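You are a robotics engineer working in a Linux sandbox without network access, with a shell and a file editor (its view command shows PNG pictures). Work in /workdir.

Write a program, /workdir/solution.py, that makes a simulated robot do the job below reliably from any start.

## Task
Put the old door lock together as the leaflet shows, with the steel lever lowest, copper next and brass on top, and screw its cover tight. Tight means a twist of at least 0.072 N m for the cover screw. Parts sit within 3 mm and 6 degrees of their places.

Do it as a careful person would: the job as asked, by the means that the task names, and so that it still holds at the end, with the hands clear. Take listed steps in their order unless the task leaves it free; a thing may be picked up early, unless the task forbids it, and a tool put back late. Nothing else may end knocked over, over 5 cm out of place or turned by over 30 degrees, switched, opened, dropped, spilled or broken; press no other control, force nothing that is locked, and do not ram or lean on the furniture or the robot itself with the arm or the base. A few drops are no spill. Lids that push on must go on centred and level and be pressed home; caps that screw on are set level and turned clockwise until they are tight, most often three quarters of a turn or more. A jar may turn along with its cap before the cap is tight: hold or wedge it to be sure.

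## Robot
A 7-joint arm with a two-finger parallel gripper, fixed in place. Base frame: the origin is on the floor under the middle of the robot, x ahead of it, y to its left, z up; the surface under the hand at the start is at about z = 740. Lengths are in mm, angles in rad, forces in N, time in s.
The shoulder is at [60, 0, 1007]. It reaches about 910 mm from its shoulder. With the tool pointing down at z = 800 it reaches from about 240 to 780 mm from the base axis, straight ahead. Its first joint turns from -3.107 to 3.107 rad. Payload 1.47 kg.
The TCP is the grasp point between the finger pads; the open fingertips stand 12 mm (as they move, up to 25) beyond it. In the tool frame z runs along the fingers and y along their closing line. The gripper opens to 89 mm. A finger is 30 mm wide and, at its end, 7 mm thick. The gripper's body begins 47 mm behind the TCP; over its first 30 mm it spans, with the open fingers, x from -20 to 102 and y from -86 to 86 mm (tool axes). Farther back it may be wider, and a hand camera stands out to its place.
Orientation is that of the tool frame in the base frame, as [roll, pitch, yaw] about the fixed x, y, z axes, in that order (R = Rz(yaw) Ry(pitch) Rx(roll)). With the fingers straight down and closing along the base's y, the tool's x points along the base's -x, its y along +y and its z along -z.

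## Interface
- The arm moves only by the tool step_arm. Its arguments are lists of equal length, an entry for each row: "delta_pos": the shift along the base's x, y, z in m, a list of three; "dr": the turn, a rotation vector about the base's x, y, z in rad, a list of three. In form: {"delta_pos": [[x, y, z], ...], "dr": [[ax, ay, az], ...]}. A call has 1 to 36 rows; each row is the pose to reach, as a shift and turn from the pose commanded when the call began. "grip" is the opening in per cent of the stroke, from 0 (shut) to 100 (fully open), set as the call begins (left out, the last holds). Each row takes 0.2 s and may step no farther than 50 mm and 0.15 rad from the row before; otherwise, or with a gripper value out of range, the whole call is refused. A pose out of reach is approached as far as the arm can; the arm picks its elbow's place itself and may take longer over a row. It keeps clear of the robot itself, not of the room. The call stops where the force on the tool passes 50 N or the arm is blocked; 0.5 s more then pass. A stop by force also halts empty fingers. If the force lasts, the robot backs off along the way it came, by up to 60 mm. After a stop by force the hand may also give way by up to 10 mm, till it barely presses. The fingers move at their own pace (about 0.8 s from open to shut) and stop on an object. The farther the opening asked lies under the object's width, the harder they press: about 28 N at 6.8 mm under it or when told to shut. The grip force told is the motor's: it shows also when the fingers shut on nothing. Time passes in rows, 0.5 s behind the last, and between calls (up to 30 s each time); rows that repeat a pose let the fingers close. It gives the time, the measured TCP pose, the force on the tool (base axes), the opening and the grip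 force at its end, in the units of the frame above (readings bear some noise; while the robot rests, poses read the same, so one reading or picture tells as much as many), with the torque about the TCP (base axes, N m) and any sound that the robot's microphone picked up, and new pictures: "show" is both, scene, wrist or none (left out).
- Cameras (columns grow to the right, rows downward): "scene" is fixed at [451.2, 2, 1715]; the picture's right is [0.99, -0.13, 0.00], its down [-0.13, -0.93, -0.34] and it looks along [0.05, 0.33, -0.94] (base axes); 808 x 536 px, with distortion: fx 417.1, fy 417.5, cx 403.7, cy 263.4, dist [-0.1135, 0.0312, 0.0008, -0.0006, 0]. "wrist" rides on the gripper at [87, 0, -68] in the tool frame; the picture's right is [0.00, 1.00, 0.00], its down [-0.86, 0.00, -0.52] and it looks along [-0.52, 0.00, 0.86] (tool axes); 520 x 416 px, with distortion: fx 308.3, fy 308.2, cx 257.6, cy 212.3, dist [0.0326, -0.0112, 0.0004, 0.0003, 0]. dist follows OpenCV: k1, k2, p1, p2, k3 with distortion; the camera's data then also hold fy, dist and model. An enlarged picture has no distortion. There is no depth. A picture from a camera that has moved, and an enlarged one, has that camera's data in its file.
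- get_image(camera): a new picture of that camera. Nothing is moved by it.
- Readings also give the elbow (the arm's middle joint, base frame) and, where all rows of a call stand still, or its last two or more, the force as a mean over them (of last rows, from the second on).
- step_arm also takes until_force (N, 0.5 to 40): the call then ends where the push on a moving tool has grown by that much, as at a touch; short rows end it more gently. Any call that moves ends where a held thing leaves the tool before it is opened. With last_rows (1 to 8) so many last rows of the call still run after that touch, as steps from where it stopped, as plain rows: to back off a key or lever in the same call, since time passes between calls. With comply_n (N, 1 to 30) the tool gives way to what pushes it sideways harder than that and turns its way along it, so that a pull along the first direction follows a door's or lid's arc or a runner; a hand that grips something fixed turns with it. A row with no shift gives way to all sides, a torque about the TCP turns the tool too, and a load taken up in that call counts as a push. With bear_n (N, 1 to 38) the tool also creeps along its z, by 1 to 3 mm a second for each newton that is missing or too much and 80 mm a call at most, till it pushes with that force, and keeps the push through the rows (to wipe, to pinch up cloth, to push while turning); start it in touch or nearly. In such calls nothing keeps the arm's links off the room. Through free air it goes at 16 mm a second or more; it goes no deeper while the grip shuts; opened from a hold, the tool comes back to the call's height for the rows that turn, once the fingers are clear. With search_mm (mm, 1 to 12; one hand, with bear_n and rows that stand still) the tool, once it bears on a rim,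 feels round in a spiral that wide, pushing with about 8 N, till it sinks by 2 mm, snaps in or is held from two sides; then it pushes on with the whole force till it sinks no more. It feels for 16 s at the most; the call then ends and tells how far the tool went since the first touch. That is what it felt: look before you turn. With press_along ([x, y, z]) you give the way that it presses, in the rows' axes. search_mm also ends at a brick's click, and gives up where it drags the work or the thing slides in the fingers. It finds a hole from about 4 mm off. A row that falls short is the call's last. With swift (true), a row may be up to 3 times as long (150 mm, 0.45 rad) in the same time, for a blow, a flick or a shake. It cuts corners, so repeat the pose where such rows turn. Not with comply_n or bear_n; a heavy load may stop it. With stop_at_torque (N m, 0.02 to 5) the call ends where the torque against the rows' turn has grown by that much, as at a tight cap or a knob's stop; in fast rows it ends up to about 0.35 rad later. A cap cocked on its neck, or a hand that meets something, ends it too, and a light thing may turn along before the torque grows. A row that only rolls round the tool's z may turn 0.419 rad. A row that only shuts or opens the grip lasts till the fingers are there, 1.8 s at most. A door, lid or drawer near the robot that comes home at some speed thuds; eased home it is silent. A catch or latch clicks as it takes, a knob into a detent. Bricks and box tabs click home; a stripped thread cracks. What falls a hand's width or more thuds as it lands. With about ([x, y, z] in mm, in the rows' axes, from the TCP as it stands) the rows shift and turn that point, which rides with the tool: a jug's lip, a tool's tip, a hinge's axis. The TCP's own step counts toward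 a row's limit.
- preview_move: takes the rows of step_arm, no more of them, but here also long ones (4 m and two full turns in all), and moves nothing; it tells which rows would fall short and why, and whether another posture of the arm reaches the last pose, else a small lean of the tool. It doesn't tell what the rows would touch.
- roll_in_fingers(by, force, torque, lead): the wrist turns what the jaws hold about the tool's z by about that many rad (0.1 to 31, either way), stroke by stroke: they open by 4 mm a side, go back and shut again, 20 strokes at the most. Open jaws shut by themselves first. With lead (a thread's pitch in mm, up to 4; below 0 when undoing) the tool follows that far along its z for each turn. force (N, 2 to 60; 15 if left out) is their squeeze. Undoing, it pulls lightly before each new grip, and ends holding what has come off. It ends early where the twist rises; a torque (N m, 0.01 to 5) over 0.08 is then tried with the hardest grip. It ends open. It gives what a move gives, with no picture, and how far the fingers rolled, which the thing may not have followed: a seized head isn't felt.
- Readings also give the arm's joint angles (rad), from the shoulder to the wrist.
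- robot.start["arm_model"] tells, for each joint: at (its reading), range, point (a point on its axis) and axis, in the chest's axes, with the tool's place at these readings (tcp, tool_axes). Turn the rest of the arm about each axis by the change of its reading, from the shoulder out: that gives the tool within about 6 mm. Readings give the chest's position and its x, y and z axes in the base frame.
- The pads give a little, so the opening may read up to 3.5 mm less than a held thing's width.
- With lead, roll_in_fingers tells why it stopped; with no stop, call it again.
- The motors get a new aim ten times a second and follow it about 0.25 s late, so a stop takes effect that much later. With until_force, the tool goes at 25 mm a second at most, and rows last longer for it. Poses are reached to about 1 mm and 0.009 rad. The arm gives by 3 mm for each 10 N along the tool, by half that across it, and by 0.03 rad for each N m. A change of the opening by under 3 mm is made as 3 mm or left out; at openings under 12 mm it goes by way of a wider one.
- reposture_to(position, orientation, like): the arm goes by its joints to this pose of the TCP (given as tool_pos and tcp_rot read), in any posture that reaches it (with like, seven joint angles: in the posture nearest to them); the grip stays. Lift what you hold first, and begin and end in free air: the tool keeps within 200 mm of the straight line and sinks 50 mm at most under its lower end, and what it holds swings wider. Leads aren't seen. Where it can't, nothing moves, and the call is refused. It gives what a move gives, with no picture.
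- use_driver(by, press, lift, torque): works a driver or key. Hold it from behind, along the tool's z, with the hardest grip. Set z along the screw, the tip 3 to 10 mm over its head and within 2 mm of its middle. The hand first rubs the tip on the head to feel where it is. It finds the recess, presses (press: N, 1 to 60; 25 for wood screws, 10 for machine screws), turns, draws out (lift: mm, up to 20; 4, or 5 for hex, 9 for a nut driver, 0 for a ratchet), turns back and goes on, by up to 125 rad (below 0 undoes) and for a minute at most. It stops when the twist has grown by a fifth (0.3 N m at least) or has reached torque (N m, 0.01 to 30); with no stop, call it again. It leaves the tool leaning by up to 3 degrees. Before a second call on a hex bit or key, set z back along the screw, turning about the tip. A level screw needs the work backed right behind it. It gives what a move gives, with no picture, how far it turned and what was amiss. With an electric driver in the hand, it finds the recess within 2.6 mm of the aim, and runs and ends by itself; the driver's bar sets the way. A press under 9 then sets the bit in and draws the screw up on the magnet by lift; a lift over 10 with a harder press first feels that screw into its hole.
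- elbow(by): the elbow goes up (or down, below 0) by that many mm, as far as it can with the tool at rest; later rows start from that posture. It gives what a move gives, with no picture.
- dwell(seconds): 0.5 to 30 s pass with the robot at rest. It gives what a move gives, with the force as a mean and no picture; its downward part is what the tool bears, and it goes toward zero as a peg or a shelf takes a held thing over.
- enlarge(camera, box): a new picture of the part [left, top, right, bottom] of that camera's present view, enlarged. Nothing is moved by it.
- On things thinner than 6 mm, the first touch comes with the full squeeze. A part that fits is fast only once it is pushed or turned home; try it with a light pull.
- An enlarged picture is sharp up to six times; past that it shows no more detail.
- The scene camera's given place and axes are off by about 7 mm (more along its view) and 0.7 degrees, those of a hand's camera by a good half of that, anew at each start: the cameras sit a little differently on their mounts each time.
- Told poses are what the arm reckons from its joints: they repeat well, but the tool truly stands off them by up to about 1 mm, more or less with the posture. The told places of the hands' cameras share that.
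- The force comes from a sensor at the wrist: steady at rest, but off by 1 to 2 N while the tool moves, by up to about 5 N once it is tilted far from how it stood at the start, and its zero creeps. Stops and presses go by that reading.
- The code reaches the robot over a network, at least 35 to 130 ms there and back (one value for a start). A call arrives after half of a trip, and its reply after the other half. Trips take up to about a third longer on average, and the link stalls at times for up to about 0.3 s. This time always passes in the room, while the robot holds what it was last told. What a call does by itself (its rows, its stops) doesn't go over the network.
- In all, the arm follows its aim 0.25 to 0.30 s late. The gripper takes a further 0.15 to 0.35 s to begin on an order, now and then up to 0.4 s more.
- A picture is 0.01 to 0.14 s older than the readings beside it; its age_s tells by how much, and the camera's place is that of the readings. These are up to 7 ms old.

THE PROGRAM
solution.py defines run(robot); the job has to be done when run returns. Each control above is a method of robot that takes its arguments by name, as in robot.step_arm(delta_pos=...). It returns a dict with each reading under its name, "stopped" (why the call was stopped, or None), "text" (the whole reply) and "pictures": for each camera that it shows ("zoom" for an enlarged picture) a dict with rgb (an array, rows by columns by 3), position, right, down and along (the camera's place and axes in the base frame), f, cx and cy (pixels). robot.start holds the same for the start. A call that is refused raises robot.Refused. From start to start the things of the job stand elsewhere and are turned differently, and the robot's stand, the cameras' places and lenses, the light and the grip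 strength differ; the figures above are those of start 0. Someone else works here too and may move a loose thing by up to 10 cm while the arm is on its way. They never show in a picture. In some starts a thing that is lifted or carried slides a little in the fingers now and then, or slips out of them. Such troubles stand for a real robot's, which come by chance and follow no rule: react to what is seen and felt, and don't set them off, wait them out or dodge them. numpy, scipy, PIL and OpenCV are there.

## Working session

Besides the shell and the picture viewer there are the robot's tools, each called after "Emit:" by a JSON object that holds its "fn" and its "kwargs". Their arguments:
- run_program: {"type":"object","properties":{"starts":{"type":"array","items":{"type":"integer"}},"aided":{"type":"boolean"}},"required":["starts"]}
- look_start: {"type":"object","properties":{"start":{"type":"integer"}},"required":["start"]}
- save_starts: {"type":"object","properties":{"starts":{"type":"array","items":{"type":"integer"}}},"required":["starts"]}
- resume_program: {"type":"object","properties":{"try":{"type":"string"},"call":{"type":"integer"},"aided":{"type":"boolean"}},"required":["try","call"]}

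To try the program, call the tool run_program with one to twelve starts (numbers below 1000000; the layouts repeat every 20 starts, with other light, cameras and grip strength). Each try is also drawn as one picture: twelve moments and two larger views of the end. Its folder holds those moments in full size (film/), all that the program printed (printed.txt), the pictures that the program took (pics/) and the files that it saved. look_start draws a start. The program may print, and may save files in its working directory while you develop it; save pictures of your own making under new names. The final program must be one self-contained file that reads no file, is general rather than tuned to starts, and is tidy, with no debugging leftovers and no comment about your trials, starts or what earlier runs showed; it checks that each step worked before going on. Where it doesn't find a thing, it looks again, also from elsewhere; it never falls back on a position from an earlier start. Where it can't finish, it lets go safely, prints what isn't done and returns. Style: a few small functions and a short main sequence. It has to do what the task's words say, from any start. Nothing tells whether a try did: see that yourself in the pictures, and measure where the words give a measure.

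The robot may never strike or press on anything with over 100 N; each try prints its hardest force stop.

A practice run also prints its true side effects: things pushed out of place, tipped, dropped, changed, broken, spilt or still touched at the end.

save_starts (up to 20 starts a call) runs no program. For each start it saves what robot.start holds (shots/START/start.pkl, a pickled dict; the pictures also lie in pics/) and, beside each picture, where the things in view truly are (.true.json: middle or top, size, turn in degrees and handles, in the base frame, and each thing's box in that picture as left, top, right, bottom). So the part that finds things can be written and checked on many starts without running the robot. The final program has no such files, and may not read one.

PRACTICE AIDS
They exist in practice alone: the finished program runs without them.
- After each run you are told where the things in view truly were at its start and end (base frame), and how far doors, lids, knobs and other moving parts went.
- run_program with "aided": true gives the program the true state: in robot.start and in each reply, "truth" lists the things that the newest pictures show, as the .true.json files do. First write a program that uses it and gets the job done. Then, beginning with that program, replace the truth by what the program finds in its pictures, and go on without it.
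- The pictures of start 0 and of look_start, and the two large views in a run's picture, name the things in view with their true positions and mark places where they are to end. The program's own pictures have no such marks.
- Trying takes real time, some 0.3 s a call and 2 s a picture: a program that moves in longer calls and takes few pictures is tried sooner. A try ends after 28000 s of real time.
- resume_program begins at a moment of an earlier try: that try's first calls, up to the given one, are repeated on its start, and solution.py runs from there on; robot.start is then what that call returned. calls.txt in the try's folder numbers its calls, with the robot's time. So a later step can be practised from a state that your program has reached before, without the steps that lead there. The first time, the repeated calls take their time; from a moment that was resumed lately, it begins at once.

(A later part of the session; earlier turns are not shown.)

Emit:
{"fn": "run_program", "kwargs": {"starts": [64,65,66,67,68,69,70,71,72,73,74,75]}}

```text
start 64: the program ran to its end; ended at 1477 s after 617 calls; force stops 0; side effects: none; picture: runs/030_start64/film.png
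truly, at the start (base frame, mm): latch bolt middle [693.0, 211.0, 747.0], turned -93.0 degrees; dead bolt middle [636.0, 192.0, 748.0], turned -82.0 degrees; spindle hub middle [698.0, -226.0, 750.0], turned -57.0 degrees; steel lever middle [495.0, 185.0, 755.0], turned -90.0 degrees; copper lever middle [557.0, 185.0, 755.0], turned -89.0 degrees; brass lever middle [438.0, 185.0, 755.0], turned -90.0 degrees; lock cover middle [471.0, -289.0, 748.0], turned -78.0 degrees; knob rose middle [789.0, -243.0, 744.0], turned -80.0 degrees; door knob middle [610.0, -335.0, 781.0], turned -90.0 degrees; door key middle [610.0, -255.0, 777.0], turned -90.0 degrees; cover screw middle [610.0, -190.0, 766.0], turned -90.0 degrees
truly, at the end (base frame, mm): latch bolt middle [600.0, 11.0, 768.0], turned -90.0 degrees; dead bolt middle [554.0, -15.0, 769.0], turned -90.0 degrees; spindle hub middle [600.0, -67.0, 771.0], turned 90.0 degrees; steel lever middle [554.0, -35.0, 766.0], turned -91.0 degrees; copper lever middle [557.0, 186.0, 755.0], turned -87.0 degrees; brass lever middle [438.0, 185.0, 755.0], turned -90.0 degrees; lock cover middle [471.0, -289.0, 748.0], turned -78.0 degrees; knob rose middle [789.0, -243.0, 744.0], turned -80.0 degrees; door knob middle [610.0, -335.0, 781.0], turned -90.0 degrees; door key middle [610.0, -255.0, 777.0], turned -90.0 degrees; cover screw middle [610.0, -190.0, 766.0], turned -90.0 degrees; leaflet middle [836.0, 39.0, 873.0], turned -90.0 degrees; cross screwdriver middle [433.0, -53.0, 755.0], turned 91.0 degrees
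Mishap with the hub: it is not seen in its place
Mishap with the copper lever: stopped in row 6: the held thing left the tool; the commanded pose is now the measured one
Mishap with the copper lever: it was not found
Mishap with the copper lever: it was not found
Mishap with the copper lever: it was not found
Mishap with the copper lever: it was not found
Mishap with the copper lever: it was not found
Mishap with the copper lever: it was not found
Mishap with the copper lever: it was not found
Mishap with the copper lever: it was not found
Mishap with the copper lever: it was not found
Mishap with the copper lever: it was not found
Mishap with the copper lever: it was not found
Not done: copper lever, brass lever, cover, screw, rose, key, knob; too many mishaps with the copper lever

start 65: the program ran to its end; ended at 1263 s after 690 calls; force stops 0; side effects: none; picture: runs/030_start65/film.png
truly, at the start (base frame, mm): latch bolt middle [329.0, 655.0, 747.0], turned -57.0 degrees; dead bolt middle [313.0, 557.0, 748.0], turned -47.0 degrees; spindle hub middle [684.0, 340.0, 750.0], turned -48.0 degrees; steel lever middle [219.0, 481.0, 755.0], turned -45.0 degrees; copper lever middle [258.0, 520.0, 755.0], turned -45.0 degrees; brass lever middle [179.0, 441.0, 755.0], turned -45.0 degrees; lock cover middle [544.0, 141.0, 748.0], turned -53.0 degrees; knob rose middle [724.0, 237.0, 744.0], turned -53.0 degrees; door knob middle [668.0, 194.0, 781.0], turned -45.0 degrees; door key middle [612.0, 251.0, 777.0], turned -45.0 degrees; cover screw middle [566.0, 297.0, 766.0], turned -45.0 degrees; cross screwdriver middle [300.0, 294.0, 755.0], turned 130.0 degrees
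truly, at the end (base frame, mm): latch bolt middle [417.0, 432.0, 768.0], turned -45.0 degrees; dead bolt middle [403.0, 382.0, 769.0], turned -45.0 degrees; lock cover middle [428.0, 378.0, 785.0], turned -45.0 degrees; knob rose middle [472.0, 376.0, 785.0], turned -21.0 degrees; door knob middle [472.0, 376.0, 801.0], turned -45.0 degrees; door key middle [400.0, 346.0, 794.0], turned -46.0 degrees; cover screw middle [409.0, 410.0, 774.0], turned 48.0 degrees; cross screwdriver middle [299.0, 293.0, 755.0], turned 130.0 degrees; leaflet middle [616.0, 636.0, 873.0], turned -33.0 degrees
The lock is put together; its screw held 0.21 N m.

start 66: the program ran to its end; ended at 1215 s after 664 calls; force stops 0; side effects: none; picture: runs/030_start66/film.png
truly, at the start (base frame, mm): latch bolt middle [402.0, 619.0, 747.0], turned -51.0 degrees; dead bolt middle [318.0, 559.0, 748.0], turned -32.0 degrees; spindle hub middle [598.0, 365.0, 750.0], turned -29.0 degrees; steel lever middle [219.0, 481.0, 755.0], turned -45.0 degrees; copper lever middle [256.0, 531.0, 755.0], turned -45.0 degrees; brass lever middle [179.0, 441.0, 755.0], turned -45.0 degrees; lock cover middle [544.0, 149.0, 748.0], turned -52.0 degrees; knob rose middle [674.0, 333.0, 744.0], turned -58.0 degrees; door knob middle [668.0, 194.0, 781.0], turned -45.0 degrees; door key middle [612.0, 251.0, 777.0], turned -45.0 degrees; cover screw middle [566.0, 297.0, 766.0], turned -45.0 degrees; cross screwdriver middle [336.0, 268.0, 755.0], turned 142.0 degrees; acorn finial middle [21.0, 622.0, 778.0], turned -45.0 degrees; acorn finial middle [64.0, 665.0, 778.0], turned -45.0 degrees; end post middle [113.0, 714.0, 820.0], turned -45.0 degrees
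truly, at the end (base frame, mm): latch bolt middle [418.0, 431.0, 768.0], turned -45.0 degrees; dead bolt middle [402.0, 381.0, 769.0], turned -45.0 degrees; lock cover middle [428.0, 378.0, 785.0], turned -45.0 degrees; knob rose middle [471.0, 377.0, 785.0], turned 26.0 degrees; door knob middle [472.0, 377.0, 801.0], turned -45.0 degrees; door key middle [400.0, 346.0, 794.0], turned -45.0 degrees; cover screw middle [409.0, 410.0, 774.0], turned 60.0 degrees; cross screwdriver middle [335.0, 267.0, 755.0], turned 143.0 degrees; leaflet middle [704.0, 531.0, 873.0], turned -49.0 degrees
Mishap with the latch bolt: stopped in row 7: the held thing left the tool; the commanded pose is now the measured one
The lock is put together; its screw held 0.18 N m.

start 67: the program ran to its end; ended at 1082 s after 606 calls; force stops 0; side effects: none; picture: runs/030_start67/film.png
truly, at the start (base frame, mm): latch bolt middle [292.0, 642.0, 747.0], turned -49.0 degrees; dead bolt middle [318.0, 546.0, 748.0], turned -46.0 degrees; spindle hub middle [679.0, 337.0, 750.0], turned -42.0 degrees; steel lever middle [219.0, 481.0, 755.0], turned -45.0 degrees; copper lever middle [258.0, 521.0, 755.0], turned -45.0 degrees; brass lever middle [179.0, 441.0, 755.0], turned -45.0 degrees; lock cover middle [559.0, 147.0, 748.0], turned -45.0 degrees; knob rose middle [734.0, 315.0, 744.0], turned -43.0 degrees; door knob middle [668.0, 194.0, 781.0], turned -45.0 degrees; door key middle [612.0, 251.0, 777.0], turned -45.0 degrees; cover screw middle [566.0, 297.0, 766.0], turned -45.0 degrees; cross screwdriver middle [333.0, 249.0, 755.0], turned 137.0 degrees; leaflet middle [593.0, 615.0, 873.0], turned -40.0 degrees
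truly, at the end (base frame, mm): latch bolt middle [417.0, 432.0, 768.0], turned -45.0 degrees; dead bolt middle [402.0, 381.0, 769.0], turned -45.0 degrees; lock cover middle [428.0, 377.0, 785.0], turned -45.0 degrees; knob rose middle [472.0, 376.0, 785.0], turned -34.0 degrees; door knob middle [472.0, 376.0, 801.0], turned -44.0 degrees; door key middle [400.0, 346.0, 794.0], turned -46.0 degrees; cover screw middle [409.0, 410.0, 774.0], turned 51.0 degrees; cross screwdriver middle [331.0, 250.0, 755.0], turned 138.0 degrees; leaflet middle [593.0, 615.0, 873.0], turned -40.0 degrees
The lock is put together; its screw held 0.24 N m.

start 68: the program ran to its end; ended at 2421 s after 980 calls; force stops 0; side effects: none; picture: runs/030_start68/film.png
truly, at the start (base frame, mm): latch bolt middle [363.0, 683.0, 747.0], turned -13.0 degrees; dead bolt middle [284.0, 578.0, 748.0], turned -48.0 degrees; spindle hub middle [557.0, 452.0, 750.0], turned -31.0 degrees; steel lever middle [229.0, 476.0, 755.0], turned -48.0 degrees; copper lever middle [258.0, 520.0, 755.0], turned -45.0 degrees; brass lever middle [179.0, 441.0, 755.0], turned -45.0 degrees; lock cover middle [528.0, 150.0, 748.0], turned -52.0 degrees; knob rose middle [700.0, 274.0, 744.0], turned -32.0 degrees; door knob middle [668.0, 194.0, 781.0], turned -45.0 degrees; door key middle [612.0, 251.0, 777.0], turned -45.0 degrees; cover screw middle [566.0, 297.0, 766.0], turned -45.0 degrees; cross screwdriver middle [304.0, 317.0, 755.0], turned 118.0 degrees; acorn finial middle [64.0, 665.0, 778.0], turned -45.0 degrees; end post middle [113.0, 714.0, 820.0], turned -45.0 degrees; end post middle [159.0, 760.0, 820.0], turned -45.0 degrees
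truly, at the end (base frame, mm): latch bolt middle [417.0, 432.0, 768.0], turned -45.0 degrees; dead bolt middle [402.0, 382.0, 769.0], turned -45.0 degrees; spindle hub middle [471.0, 377.0, 771.0], turned -46.0 degrees; lock cover middle [428.0, 378.0, 785.0], turned -45.0 degrees; knob rose middle [471.0, 376.0, 785.0], turned -85.0 degrees; door knob middle [667.0, 196.0, 781.0], turned -45.0 degrees; door key middle [400.0, 346.0, 794.0], turned -45.0 degrees; cover screw middle [409.0, 410.0, 774.0], turned 51.0 degrees; cross screwdriver middle [303.0, 317.0, 755.0], turned 118.0 degrees; leaflet middle [710.0, 550.0, 873.0], turned -54.0 degrees
Mishap with the knob: stopped in row 5: the held thing left the tool; the commanded pose is now the measured one
Mishap with the knob: it was not found
Mishap with the knob: it was not found
Mishap with the knob: it was not found
Mishap with the knob: it was not found
Mishap with the knob: it was not found
Mishap with the knob: it was not found
Mishap with the knob: it was not found
Mishap with the knob: it was not found
Mishap with the knob: it was not found
Mishap with the knob: it was not found
Mishap with the knob: it was not found
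Not done: knob; too many mishaps with the knob

start 69: the program ran to its end; ended at 1290 s after 686 calls; force stops 0; side effects: none; picture: runs/030_start69/film.png
truly, at the start (base frame, mm): latch bolt middle [387.0, 653.0, 747.0], turned -53.0 degrees; dead bolt middle [275.0, 628.0, 748.0], turned -47.0 degrees; spindle hub middle [671.0, 331.0, 750.0], turned -60.0 degrees; steel lever middle [219.0, 481.0, 755.0], turned -45.0 degrees; copper lever middle [258.0, 520.0, 755.0], turned -45.0 degrees; brass lever middle [187.0, 435.0, 755.0], turned -48.0 degrees; lock cover middle [539.0, 135.0, 748.0], turned -65.0 degrees; knob rose middle [759.0, 316.0, 744.0], turned -71.0 degrees; door knob middle [668.0, 194.0, 781.0], turned -45.0 degrees; door key middle [612.0, 251.0, 777.0], turned -45.0 degrees; cover screw middle [566.0, 297.0, 766.0], turned -45.0 degrees; cross screwdriver middle [333.0, 290.0, 755.0], turned 130.0 degrees
truly, at the end (base frame, mm): latch bolt middle [418.0, 431.0, 768.0], turned -45.0 degrees; dead bolt middle [403.0, 381.0, 769.0], turned -45.0 degrees; lock cover middle [428.0, 378.0, 785.0], turned -45.0 degrees; knob rose middle [471.0, 376.0, 785.0], turned -63.0 degrees; door knob middle [471.0, 376.0, 801.0], turned -46.0 degrees; door key middle [401.0, 345.0, 794.0], turned -44.0 degrees; cover screw middle [409.0, 410.0, 774.0], turned 57.0 degrees; cross screwdriver middle [333.0, 289.0, 755.0], turned 129.0 degrees; leaflet middle [652.0, 575.0, 873.0], turned -45.0 degrees
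Mishap with the hub: stopped in row 6: the held thing left the tool; the commanded pose is now the measured one
Mishap with the rose: stopped in row 10: the held thing left the tool; the commanded pose is now the measured one
The lock is put together; its screw held 0.18 N m.

start 70: the program ran to its end; ended at 1443 s after 579 calls; force stops 0; side effects: none; picture: runs/030_start70/film.png
truly, at the start (base frame, mm): latch bolt middle [394.0, 559.0, 747.0], turned -37.0 degrees; dead bolt middle [269.0, 612.0, 748.0], turned -50.0 degrees; spindle hub middle [636.0, 335.0, 750.0], turned -23.0 degrees; steel lever middle [219.0, 481.0, 755.0], turned -45.0 degrees; copper lever middle [258.0, 520.0, 755.0], turned -45.0 degrees; brass lever middle [175.0, 451.0, 755.0], turned -48.0 degrees; lock cover middle [548.0, 143.0, 748.0], turned -60.0 degrees; knob rose middle [680.0, 291.0, 744.0], turned -22.0 degrees; door knob middle [668.0, 194.0, 781.0], turned -45.0 degrees; door key middle [612.0, 251.0, 777.0], turned -45.0 degrees; cover screw middle [566.0, 297.0, 766.0], turned -45.0 degrees; cross screwdriver middle [350.0, 266.0, 755.0], turned 123.0 degrees; leaflet middle [566.0, 638.0, 873.0], turned -36.0 degrees
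truly, at the end (base frame, mm): latch bolt middle [416.0, 432.0, 768.0], turned -45.0 degrees; dead bolt middle [402.0, 381.0, 769.0], turned -45.0 degrees; spindle hub middle [472.0, 376.0, 771.0], turned -45.0 degrees; steel lever middle [416.0, 366.0, 765.0], turned -45.0 degrees; copper lever middle [414.0, 365.0, 768.0], turned -43.0 degrees; brass lever middle [424.0, 375.0, 772.0], turned -38.0 degrees; lock cover middle [548.0, 143.0, 748.0], turned -60.0 degrees; knob rose middle [680.0, 291.0, 744.0], turned -22.0 degrees; door knob middle [668.0, 194.0, 781.0], turned -45.0 degrees; door key middle [612.0, 251.0, 777.0], turned -45.0 degrees; cover screw middle [566.0, 297.0, 766.0], turned -45.0 degrees; leaflet middle [566.0, 638.0, 873.0], turned -36.0 degrees; cross screwdriver middle [350.0, 266.0, 755.0], turned 123.0 degrees
Mishap with the brass lever: stopped in row 14: the held thing left the tool; the commanded pose is now the measured one
Mishap with the brass lever: it was not found
Mishap with the brass lever: it was not found
Mishap with the brass lever: it was not found
Mishap with the brass lever: it was not found
Mishap with the brass lever: it was not found
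Mishap with the brass lever: it was not found
Mishap with the brass lever: it was not found
Mishap with the brass lever: it was not found
Mishap with the brass lever: it was not found
Mishap with the brass lever: it was not found
Mishap with the brass lever: it was not found
Not done: brass lever, cover, screw, rose, key, knob; too many mishaps with the brass lever

start 71: the program ran to its end; ended at 1066 s after 618 calls; force stops 0; side effects: none; picture: runs/030_start71/film.png
truly, at the start (base frame, mm): latch bolt middle [430.0, 572.0, 747.0], turned -36.0 degrees; dead bolt middle [308.0, 570.0, 748.0], turned -39.0 degrees; spindle hub middle [647.0, 306.0, 750.0], turned -52.0 degrees; steel lever middle [219.0, 481.0, 755.0], turned -45.0 degrees; copper lever middle [258.0, 520.0, 755.0], turned -45.0 degrees; brass lever middle [179.0, 441.0, 755.0], turned -45.0 degrees; lock cover middle [541.0, 153.0, 748.0], turned -45.0 degrees; knob rose middle [742.0, 300.0, 744.0], turned -43.0 degrees; door knob middle [668.0, 194.0, 781.0], turned -45.0 degrees; door key middle [612.0, 251.0, 777.0], turned -45.0 degrees; cover screw middle [566.0, 297.0, 766.0], turned -45.0 degrees; cross screwdriver middle [272.0, 285.0, 755.0], turned 134.0 degrees
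truly, at the end (base frame, mm): latch bolt middle [417.0, 431.0, 768.0], turned -44.0 degrees; dead bolt middle [402.0, 382.0, 769.0], turned -45.0 degrees; lock cover middle [428.0, 378.0, 785.0], turned -45.0 degrees; knob rose middle [472.0, 376.0, 785.0], turned -29.0 degrees; door knob middle [472.0, 376.0, 801.0], turned -45.0 degrees; door key middle [401.0, 346.0, 794.0], turned -45.0 degrees; cover screw middle [409.0, 410.0, 774.0], turned 49.0 degrees; leaflet middle [620.0, 598.0, 873.0], turned -49.0 degrees; cross screwdriver middle [271.0, 284.0, 755.0], turned 134.0 degrees
Mishap with the latch bolt: stopped in row 6: the held thing left the tool; the commanded pose is now the measured one
The lock is put together; its screw held 0.22 N m.

start 72: the program ran to its end; ended at 1221 s after 647 calls; force stops 0; side effects: none; picture: runs/030_start72/film.png
truly, at the start (base frame, mm): latch bolt middle [419.0, 564.0, 747.0], turned -67.0 degrees; dead bolt middle [289.0, 588.0, 748.0], turned -49.0 degrees; spindle hub middle [679.0, 397.0, 750.0], turned -53.0 degrees; steel lever middle [220.0, 499.0, 753.0], turned -46.0 degrees; copper lever middle [258.0, 520.0, 755.0], turned -45.0 degrees; brass lever middle [179.0, 441.0, 755.0], turned -45.0 degrees; lock cover middle [495.0, 156.0, 748.0], turned -45.0 degrees; knob rose middle [753.0, 304.0, 744.0], turned -52.0 degrees; door knob middle [668.0, 194.0, 781.0], turned -45.0 degrees; door key middle [612.0, 251.0, 777.0], turned -45.0 degrees; cover screw middle [566.0, 297.0, 766.0], turned -45.0 degrees; cross screwdriver middle [300.0, 279.0, 755.0], turned 128.0 degrees; end post middle [113.0, 714.0, 820.0], turned -45.0 degrees
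truly, at the end (base frame, mm): latch bolt middle [416.0, 432.0, 768.0], turned -45.0 degrees; dead bolt middle [402.0, 382.0, 769.0], turned -45.0 degrees; lock cover middle [428.0, 378.0, 785.0], turned -45.0 degrees; knob rose middle [472.0, 377.0, 785.0], turned -94.0 degrees; door knob middle [473.0, 377.0, 801.0], turned -45.0 degrees; door key middle [400.0, 346.0, 794.0], turned -46.0 degrees; cover screw middle [409.0, 410.0, 774.0], turned 57.0 degrees; cross screwdriver middle [300.0, 279.0, 755.0], turned 129.0 degrees; leaflet middle [561.0, 665.0, 873.0], turned -50.0 degrees
Mishap with the brass lever: stopped in row 9: the held thing left the tool; the commanded pose is now the measured one
Mishap with the rose: stopped in row 8: the held thing left the tool; the commanded pose is now the measured one
The lock is put together; its screw held 0.25 N m.

start 73: the program ran to its end; ended at 1190 s after 628 calls; force stops 0; side effects: none; picture: runs/030_start73/film.png
truly, at the start (base frame, mm): latch bolt middle [416.0, 553.0, 747.0], turned -44.0 degrees; dead bolt middle [325.0, 542.0, 748.0], turned -55.0 degrees; spindle hub middle [590.0, 383.0, 750.0], turned -60.0 degrees; steel lever middle [213.0, 489.0, 755.0], turned -45.0 degrees; copper lever middle [268.0, 517.0, 755.0], turned -44.0 degrees; brass lever middle [179.0, 441.0, 755.0], turned -45.0 degrees; lock cover middle [496.0, 147.0, 748.0], turned -59.0 degrees; knob rose middle [751.0, 295.0, 744.0], turned -46.0 degrees; door knob middle [668.0, 194.0, 781.0], turned -45.0 degrees; door key middle [612.0, 251.0, 777.0], turned -45.0 degrees; cover screw middle [566.0, 297.0, 766.0], turned -45.0 degrees; acorn finial middle [21.0, 622.0, 778.0],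 turned -45.0 degrees; end post middle [113.0, 714.0, 820.0], turned -45.0 degrees; acorn finial middle [64.0, 665.0, 778.0], turned -45.0 degrees; end post middle [159.0, 760.0, 820.0], turned -45.0 degrees; cross screwdriver middle [312.0, 318.0, 755.0], turned 134.0 degrees
truly, at the end (base frame, mm): latch bolt middle [417.0, 432.0, 768.0], turned -45.0 degrees; dead bolt middle [402.0, 382.0, 769.0], turned -45.0 degrees; lock cover middle [428.0, 378.0, 785.0], turned -45.0 degrees; knob rose middle [471.0, 376.0, 785.0], turned -16.0 degrees; door knob middle [472.0, 377.0, 801.0], turned -45.0 degrees; door key middle [400.0, 346.0, 794.0], turned -45.0 degrees; cover screw middle [409.0, 410.0, 774.0], turned 26.0 degrees; cross screwdriver middle [303.0, 311.0, 755.0], turned 132.0 degrees; leaflet middle [592.0, 630.0, 873.0], turned -41.0 degrees
The lock is put together; its screw held 0.35 N m.

start 74: the program ran to its end; ended at 1039 s after 578 calls; force stops 0; side effects: none; picture: runs/030_start74/film.png
truly, at the start (base frame, mm): latch bolt middle [306.0, 663.0, 747.0], turned -50.0 degrees; dead bolt middle [281.0, 620.0, 748.0], turned -49.0 degrees; spindle hub middle [662.0, 358.0, 750.0], turned -81.0 degrees; steel lever middle [219.0, 481.0, 755.0], turned -45.0 degrees; copper lever middle [258.0, 520.0, 755.0], turned -45.0 degrees; brass lever middle [179.0, 441.0, 755.0], turned -45.0 degrees; lock cover middle [515.0, 131.0, 748.0], turned -60.0 degrees; knob rose middle [717.0, 280.0, 744.0], turned -17.0 degrees; door knob middle [668.0, 194.0, 781.0], turned -45.0 degrees; door key middle [612.0, 251.0, 777.0], turned -45.0 degrees; cover screw middle [566.0, 297.0, 766.0], turned -45.0 degrees
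truly, at the end (base frame, mm): latch bolt middle [417.0, 431.0, 768.0], turned -45.0 degrees; dead bolt middle [403.0, 382.0, 769.0], turned -45.0 degrees; lock cover middle [428.0, 379.0, 785.0], turned -45.0 degrees; knob rose middle [472.0, 377.0, 785.0], turned -2.0 degrees; door knob middle [472.0, 377.0, 801.0], turned -45.0 degrees; door key middle [401.0, 346.0, 794.0], turned -45.0 degrees; cover screw middle [409.0, 410.0, 774.0], turned 32.0 degrees; cross screwdriver middle [313.0, 317.0, 755.0], turned 126.0 degrees; leaflet middle [552.0, 661.0, 873.0], turned -52.0 degrees
The lock is put together; its screw held 0.27 N m.

start 75: the program ran to its end; ended at 1005 s after 583 calls; force stops 0; side effects: none; picture: runs/030_start75/film.png
truly, at the start (base frame, mm): latch bolt middle [366.0, 596.0, 747.0], turned -40.0 degrees; dead bolt middle [311.0, 583.0, 748.0], turned -48.0 degrees; spindle hub middle [684.0, 359.0, 750.0], turned -49.0 degrees; steel lever middle [219.0, 481.0, 755.0], turned -45.0 degrees; copper lever middle [258.0, 520.0, 755.0], turned -45.0 degrees; brass lever middle [179.0, 441.0, 755.0], turned -45.0 degrees; lock cover middle [497.0, 147.0, 748.0], turned -40.0 degrees; knob rose middle [716.0, 266.0, 744.0], turned -46.0 degrees; door knob middle [668.0, 194.0, 781.0], turned -45.0 degrees; door key middle [612.0, 251.0, 777.0], turned -45.0 degrees; cover screw middle [566.0, 297.0, 766.0], turned -45.0 degrees; cross screwdriver middle [306.0, 302.0, 755.0], turned 118.0 degrees
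truly, at the end (base frame, mm): latch bolt middle [417.0, 431.0, 768.0], turned -45.0 degrees; dead bolt middle [402.0, 382.0, 769.0], turned -45.0 degrees; lock cover middle [428.0, 378.0, 785.0], turned -45.0 degrees; knob rose middle [472.0, 376.0, 785.0], turned -30.0 degrees; door knob middle [472.0, 377.0, 801.0], turned -45.0 degrees; door key middle [400.0, 346.0, 794.0], turned -45.0 degrees; cover screw middle [409.0, 410.0, 774.0], turned 52.0 degrees; cross screwdriver middle [307.0, 302.0, 755.0], turned 117.0 degrees; leaflet middle [533.0, 677.0, 873.0], turned -36.0 degrees
The lock is put together; its screw held 0.21 N m.
```

```bash
cd /workdir; ls; wc -l src/*.py; cat build.sh; sed -n 1,330p src/d_job.py
```

```text
__pycache__
build.sh
dev
old
pics
runs
shots
solution.py
src
start0
truths.txt
  281 src/a_shapes.py
  155 src/b_vision.py
  183 src/c_arm.py
  806 src/d_job.py
   89 src/debug.py
   35 src/drop.py
   64 src/exp1.py
   32 src/exp2.py
   19 src/exp3.py
   37 src/flip.py
   45 src/trial.py
 1746 total
#!/bin/bash
cd /workdir/src; cat a_shapes.py b_vision.py c_arm.py d_job.py "$@" > ../solution.py; python3 -m py_compile ../solution.py && wc -l ../solution.py


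# ---------------------------------------------------------------- the things on the bench

PLAY = 9      # how much wider than a thing the fingers open where there is room
DETOUR = 100  # the cost of first laying a thing elsewhere, against 1 for each degree that the hand leans
LEANS = np.arange(-66, 67, 3)
LEANING = [DOWN @ pose(0, 0, 0, 0, lean, 0) for lean in LEANS]

# A way to take a thing: a turn that leaves it as it is, the tool's pose in its frame, its width between the pads,
# the play on top of that, whether it can be worked with, and how far under that width the pads may shut.
Hold = namedtuple('Hold', 'turn tool width play works give', defaults=[False, 3.5])


@dataclass
class Grip:
    """How a thing is held for work."""
    tips: tuple     # where on the thing the fingertips go
    heading: float  # the camera's side, in the thing's frame
    width: float
    pitches: tuple = (0,)
    rolls: tuple = (0,)

    def tool(self, pitch, roll):
        """The tool's pose in the thing's frame; a leaning hand stands higher, for its fingers' corners."""
        lift = np.abs(np.sin(np.radians([pitch, roll]))) @ [15, self.width / 2 + 11]
        return (hand_pose(self.tips + lift * UP, self.heading) @ pose(0, 0, 0, roll, 0, 0)
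                @ pose(0, 0, 0, 0, pitch, 0) @ pose(0, 0, -fingertips(self.width)))


@dataclass
class Pinch:
    """Two faces by which a thing can be lifted and turned over, however it lies."""
    middle: tuple
    axis: np.ndarray
    width: float
    sink: float  # how far the fingers reach down past the middle
    cost: float = 0

    def tool(self, up, side, pitch):
        """The tool's pose in the thing's frame, for the direction that is up in that frame."""
        frame, corner = pose(*self.middle), 1 if pitch >= 0 else -1
        across = side * unit(np.cross(up, self.axis))
        frame[:3, :3] = np.c_[across, side * self.axis, np.cross(across, side * self.axis)]
        past = np.clip(15 - abs(pitch) / 3, 0, 25 * self.sink / max(abs(pitch), 1))
        return (frame @ pose(-corner * past, 0, self.sink, 0, pitch, 0)
                @ pose(15 * corner, 0, -fingertips(self.width)))


@dataclass(eq=False)
class Thing:
    name: str
    shape: Shape
    grip: Grip = None
    base: 'Thing' = None     # what it goes into
    seat: tuple = None       # its place there
    hover: float = 20        # the height over its seat from which it is let down
    slack: float = 2.5       # the height over its seat at which it may be let go
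    symmetry: int = 1
    pinches: list = ()
    sides: list = (pose(),)  # how it can lie on a flat top, the best way first
    level: float = 0         # the height over the bench at which it is first looked for
    in_rack: tuple = None
    blurred: Shape = None    # how it looks in a coarse picture, if that differs
    pose: np.ndarray = None
    home: np.ndarray = None  # where it was first taken
    last_seen: tuple = (0, 0)
    failed: list = field(default_factory=list)  # the tool's poses that did not get hold of it

    def points(self):
        return self.shape.at(self.pose)

    def turns(self):
        """The turns about its z that leave it as it is."""
        return [spin(k * 360 / self.symmetry) for k in range(self.symmetry)]

    def resting(self):
        return [self.shape.centred(T) for T in self.sides]

    def sits(self, place, shift=2.5, turn=5):
        off = norm(apply(self.pose, self.shape.middle) - apply(place, self.shape.middle))
        return off < shift and any(norm(turn_of(inv(place) @ self.pose @ S)) < turn for S in self.turns())

    def grips(self):
        """The holds to work with, each after its cost."""
        grip = self.grip
        return [(abs(pitch - grip.pitches[0]) + abs(roll) + 10 * (PLAY - play),
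                 Hold(turn, grip.tool(pitch, roll), grip.width, play, True))
                for turn, pitch, roll, play in product(self.turns(), grip.pitches, grip.rolls, (PLAY, 5))]

    def grabs(self, T):
        """Upright holds from all sides for where it lies cramped, at T; it may turn as the pads shut on it."""
        holds = []
        for heading in range(0, 360, 10):
            frame = inv(T) @ hand_pose((0, 0, 0), heading)
            spans = apply(inv(frame), self.shape.hull)
            (x, y, _), width = (spans.min(0) + spans.max(0)) / 2, np.ptp(spans[:, 1])
            if width < 70:
                tool = frame @ pose(x, y, spans[:, 2].max() - fingertips(width) - 0.5)
                cost = 6 * DETOUR + width + self.release(tool, width)[0]
                holds += [(cost + 5 * abs(shift), Hold(pose(), tool @ pose(shift), width, PLAY, give=width - 2))
                          for shift in range(-12, 13, 4)]
        return holds

    def release(self, tool, width):
        """The best way to lay it on the origin from a hold: the cost, where it is let go and where it then lies."""
        shape, boxes = self.shape, hand_boxes(width + 5)
        poses = np.array(LEANING) @ inv(tool)
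        ups = poses[:, 2, :3]
        rests = shape.settled(ups)
        falls = np.maximum((ups @ shape.hull.T).min(1) + poses[:, 2, 3] - [deepest(T, boxes) for T in LEANING], 0)
        off = np.min([[angle_between(rests, (side @ turn)[2, :3]) for side in self.sides] for turn in self.turns()], 0)
        wrong = np.interp(off[:2].min(0) if self.in_rack else off[0], [20, 90, 180], [0, 330, 440])
        wrong = maximum_filter1d(wrong + 250 * bool(self.in_rack) + 1000 * (off.min(0) > 25), 9)
        costs = wrong + 1.4 * angle_between(ups, rests) + 5 * falls + 0.3 * abs(LEANS)
        k = costs.argmin()
        loose = spin(-bearing(shape.toppled(poses[k])[:3, 0])) @ poses[k]
        rest = shape.toppled(loose) if wrong[k] else self.resting()[0]
        return costs[k], raised(shape.set_down(loose), falls[k]), rest


def rolled(shape, *angles):
    """How a shape comes to rest when it is rolled about its x."""
    return [shape.toppled(pose(0, 0, 0, angle, 0, 0)) for angle in angles]


def tipped(shape, *angles):
    """How a shape comes to rest when it is turned about its z and tipped over."""
    return [shape.toppled(pose(0, 0, 0, 0, 90, 0) @ spin(angle)) for angle in angles]


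def across(height, angles, *measures):
    """Pinches across the z axis of a thing."""
    return [Pinch((0, 0, height), spin(angle)[:3, 1], *measures) for angle in angles]


def lever(case, name, belly, gate, height):
    shape, waist = lever_shape(belly, gate), 6 - belly / 2
    return Thing(f'{name} lever', shape, Grip((-25, waist, -1.5), 180, 12 + belly),
                 case, (*PIVOT_AT, height), hover=23 - height, slack=2, level=14, sides=rolled(shape, 0, 180),
                 pinches=[Pinch((-56, 0, 1.5), Y, 24, 3), Pinch((-25, waist, 1.5), Y, 12 + belly, 3),
                          Pinch((-3, 0, 1.5), Y, 23, 3), Pinch((-30, 0, 1.5), X, 80, 3)])


def lock_parts(case):
    """The parts in the leaflet's order."""
    hub = Thing('hub', HUB, Grip((0, 2, 5), 90, 22, range(0, 21, 5)), case, (*HUB_AT, 0), hover=22, symmetry=2,
                sides=rolled(HUB, 0, 180) + tipped(HUB, 0, 27, -27),
                pinches=[Pinch((0, 0, 9.4), X, 22, 8), Pinch((0, 0, 9.4), UP, 18.8, 8),
                         Pinch((0, 0, 9.8), Y, 39, 10, 30), *across(9.8, (27, -27), 37.5, 10, 120)])
    dead_bolt = Thing('dead bolt', DEAD_BOLT, Grip((3, 0, -1), 180, 20), case, (-20.5, -16, 0), hover=24,
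                      sides=rolled(DEAD_BOLT, 0, 180, 90, -90),
                      pinches=[Pinch((-46, 0, 7), Y, 25.7, 6), Pinch((-46, 0, 7), UP, 14.3, 8),
                               Pinch((-48.5, 0, 10.5), X, 33.9, 3), Pinch((-10, 0, 1.5), Y, 20, 3),
                               Pinch((48, 0, 1.5), Y, 20, 3, 80)])
    latch = Thing('latch bolt', LATCH, Grip((11, 0, 2), 180, 6), case, (-46.5, 30, 0), hover=24, slack=8.5,
                  sides=rolled(LATCH, 0, 180, 90, -90),
                  pinches=[Pinch((-19, 0, 7), Y, 18, 6), Pinch((-19, 0, 7), UP, 14.5, 7), Pinch((12, 0, 4), Y, 6, 3),
                           *(Pinch((39.2, y, z), X, 5.5, 3.5) for y, z in ((8, 6), (-8, 6), (0, 12)))])
    cover = Thing('cover', COVER, Grip((0, -4.5, 5), 180, 7), case, (0, 0, 16.5), hover=13,
                  pinches=[Pinch((0, -4.5, 9), Y, 7, 4)])
    return [
        hub, dead_bolt, latch, lever(case, 'steel', 13.6, 6.9, 3), lever(case, 'copper', 14.7, 7.7, 6),
        lever(case, 'brass', 16, 8.4, 9), cover,
        Thing('screw', SCREW, Grip((0, 0, 13), 150, 8.6), cover, (*SCREW_AT, -8), hover=18, symmetry=8,
              in_rack=(-80, 0, 16), blurred=SCREW_CORE, sides=tipped(SCREW, 0) + rolled(SCREW, 0, 180),
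              pinches=across(18, range(0, 180, 45), 8.6, 4) + across(7, range(0, 180, 45), 5, 2.5)),
        Thing('rose', ROSE, Grip((0, 6, -1), 90, 46, range(0, 21, 5)), cover, (*HUB_AT, 3.2), symmetry=12,
              sides=rolled(ROSE, 0, 180), pinches=[Pinch((0, 0, 4), Y, 46, 5)]),
        Thing('key', KEY, Grip((0, 0, 48), 180, 4), cover, (*KEY_AT, -16), hover=26,
              in_rack=(-15, 0, 4), sides=tipped(KEY, -90, 90, 0, 180),
              pinches=[Pinch((0, 0, 55), X, 28, 2.5), Pinch((0, 0, 55), Y, 4, 10), *across(35, (0, 90), 6, 3.5)]),
        Thing('knob', KNOB, Grip((0, 0, 50), 90, 50.4), cover, (*HUB_AT, -13.3), hover=35, symmetry=4,
              in_rack=(65, 0, 4), sides=tipped(KNOB, 0, 22, 45, 68) + rolled(KNOB, 180),
              pinches=across(59, range(0, 180, 15), 50.4, 14) + across(36, (0, 45), 17.8, 6))]


def metal(picture, T):
    """What a lever at T is made of, by its colour."""
    face = np.mgrid[-36:-8:2, -8:9:2, 3:4].reshape(3, -1).T
    red, green, blue = np.median(picture.sample(picture.rgb, apply(T, face))[0], axis=0) + 1
    return 'steel' if blue > 0.6 * red else 'brass' if green > 0.6 * red else 'copper'


def best(fits):
    return max(fits, key=lambda found: found[1])


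def cheapest(options, extra):
    """The best of (cost, option) pairs, with an extra cost that is worked out only where it may matter."""
    least, chosen = np.inf, None
    for cost, option in sorted(options, key=lambda pair: pair[0]):
        if cost < least and (cost := cost + extra(option)) < least:
            least, chosen = cost, option
    return least, chosen


# ---------------------------------------------------------------- finding and carrying them

SPOTS = (-210, 130), (-210, -70), (0, -140), (240, -90), (240, 130), (20, 90)  # looked at, about the case
OVERVIEW = 300  # the camera's height over them
COARSE = 65     # the least margin about a fallen thing in a picture; enlarged more, a thread hides its screw's edges
ATTEMPTS = 12
BENCH = range(-280, 281, 20), range(-140, 181, 20)  # where, about the case, things may be laid
FALLEN = ((0,), (14,), (28,), (42,), (18, 0, 18, 0), (18, 0, -18, 0), (24, 0, 34, 0), (24, 0, -34, 0),
          (20, 28, 0, 0), (20, -28, 0, 0))  # the levels and tilts at which a lost thing is looked for


class Bench:
    def __init__(self, robot):
        self.hand, self.table, self.load, self.held = Hand(robot), 740, None, None
        self.case, self.leaflet = Thing('case', CASE), Thing('leaflet', LEAFLET)
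        self.rack, self.tray, self.rails = Thing('rack', RACK), Thing('tray', TRAY), Thing('rails', RAILS)
        self.driver = Thing('screwdriver', DRIVER, Grip((148, 0, -13), 180, 32, (60, 55), (0, 8, -8)),
                            sides=[pose(0, 0, 7.5, 0, -2.7, 0)], pinches=[Pinch((150, 0, 0), Y, 32, 10)])
        self.parts = lock_parts(self.case)
        self.screw, self.twist = next(part for part in self.parts if part.shape is SCREW), 0
        self.todo, self.distances = list(self.parts), cycle((250, 220, 280))
        self.earlier, self.news = [], []
        self.things = [self.case, self.leaflet, self.rack, self.tray, self.rails, self.driver, *self.parts]

    def known(self, but):
        return [thing for thing in self.things if thing.pose is not None and thing is not but]

    def others(self, but):
        return [(thing.shape, thing.pose) for thing in self.known(but)]

    def obstacles(self, but):
        points = np.concatenate([thing.points() for thing in self.known(but)])
        return points[points[:, 2] > self.table + 2]

    def sight(self, thing, T, sigma, pictures=None, **options):
        """Where a thing expected at T is seen, past the others, and how well it fits."""
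        pictures = pictures or [self.hand.look(thing.shape.at(T), 3 + 2 * max(sigma[:3]))]
        blurred = thing.blurred and pictures[0].f < 5 * norm((pictures[0].camera - T)[:3, 3])
        return locate(pictures, thing.blurred if blurred else thing.shape, T, sigma, self.others(thing), **options)

    def travel(self, goal):
        """Up, across and down, no higher than the hand and its load need to clear all that is known."""
        hand, points = self.hand, self.obstacles(self.load)
        bodies = [(np.eye(4), hand_boxes(hand.width))]
        if self.load:
            bodies.append((self.held, [self.load.shape.bounds]))

        def way_at(height, pace):
            return [raised(T, max(0, *(height - bottom(T @ body, boxes) for body, boxes in bodies)))
                    for T in [hand.pose] + path(hand.pose, goal, pace)]
        for height in self.table + np.arange(45, 300, 10):
            if not any(clash(T @ body, boxes, points, 5) for T in way_at(height, 12) for body, boxes in bodies):
                break
        way = way_at(height, 30)
        hand.run_along(path(hand.pose, way[0], 15) + way + path(way[-1], goal, 15))

    def find_case(self):
        """Looks down at the bench, first ahead and then to the sides, until the case shows."""
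        hand, side = self.hand, bearing(self.hand.pose[:3, 3])
        for aside in 0, 35, -35, 70, -70, 15, -15, 105, -105:
            spot = spin(side + aside) @ pose(560, 0, self.table + FLOOR)
            T = hand.viewpoint(spot[:3, 3], 420)
            if aside == 0:
                hand.reposture(T)
            hand.go(T)
            picture, sigma = hand.look([spot[:3, 3]]), np.array([80, 100, 0.1, 0.1, 0.1, 1e3])
            score, x = guesses(picture, CASE, spot, spot, sigma, (), 1)[0][0]
            if score > 0.1:
                T = spot @ pose(*x)
                close = [hand.look(CASE.at(T), 25)]
                T, fit = best(self.sight(self.case, raised(T, z) @ spin(turn), [4, 4, 3, 0.3, 0.3, 1.5], close)
                              for z in (-8, 0, 8) for turn in (0, 180))
                if fit > 0.45:
                    return T
        raise Trouble('the case was not found')

    def calibrate(self, rough):
        """Finds how the camera sits on the hand, from turns of the wrist over the case and a touch of its floor."""
        hand, views = self.hand, []
        side, over = bearing(rough[:3, 0]), apply(rough, (-10, -10, 80))
        for heading, height in (90, 70), (90, 0), (-10, 0), (190, 0):
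            hand.go(hand_pose(over + height * UP, side + heading))
            close = [hand.look(CASE.at(rough), 15)]
            T, _ = best(self.sight(self.case, raised(rough, z), [6, 6, 3, 0.5, 0.5, 1], close) for z in range(-8, 9, 4))
            T, fit = self.sight(self.case, T, [1, 1, 1, 0.5, 0.5, 0.5], close)
            if fit > 0.4:
                views.append((close[0].camera, T))
                rough = raised(rough, (T - rough)[2, 3])
        if len(views) < 3:
            raise Trouble('the case could not be measured')
        marks, sigma = CASE.points[::200], np.r_[5, 5, 5, 0.5, 0.5, 0.5, 10, 10, 10, 0.5, 0.5, 2]

        def misses(x):
            seen = [apply(camera @ pose(*x[:6]) @ inv(camera) @ T, marks) for camera, T in views]
            return np.r_[x / sigma, np.ravel(seen - apply(rough @ pose(*x[6:]), marks))]
        x = least_squares(misses, np.zeros(12)).x
        case = rough @ pose(*x[6:])
        floor = hand_pose(apply(case, (-12, -14, 0)) + fingertips(14) * UP, side + 180)
        hand.grip(14)
        hand.go(raised(floor, 30))
        error = hand.lower(floor, beyond=15)
        hand.rise(40)
        if abs(error) > 12:
            raise Trouble('the floor of the case was not felt where it was seen')
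        hand.mount = inv(hand.told_camera) @ pose(0, 0, -error) @ hand.told_camera @ pose(*x[:6])
        self.table = case[2, 3] + error - FLOOR
        self.case.pose = pose(*case[:2, 3], self.table + FLOOR) @ spin(bearing(case[:3, 0]))

    def look_over(self, place, distance, margin=np.inf):
        """A picture from straight over a place about the case, and that place's frame on the bench."""
        spot = self.case.pose @ pose(*place, -FLOOR)
        if self.hand.wound():
            self.unwind()
        self.travel(self.hand.viewpoint(spot[:3, 3], distance))
        self.hand.grip(STROKE)
        return self.hand.look([spot[:3, 3]], margin), spot

    def find_leaflet(self):
        """The leaflet leans behind the case, where the hand has to keep clear of it."""
        for distance in 420, 500:
            picture, spot = self.look_over((0, 170), distance)
            foot = spot @ pose(0, 35)
            T, fit = self.sight(self.leaflet, foot, [70, 25, 0.1, 0, 0, 7], [picture], frame=foot)
            if fit > 0.3:
                self.leaflet.pose = T
                break

    def shown(self, thing, T, picture):
        """The share of a thing at T that the picture would show, times how likely it is to be there at all.

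        A thing that is laid out lies by itself; one that has fallen rests on something, where the bench has changed.
        """
        shape, others = thing.shape, self.others(thing)
```

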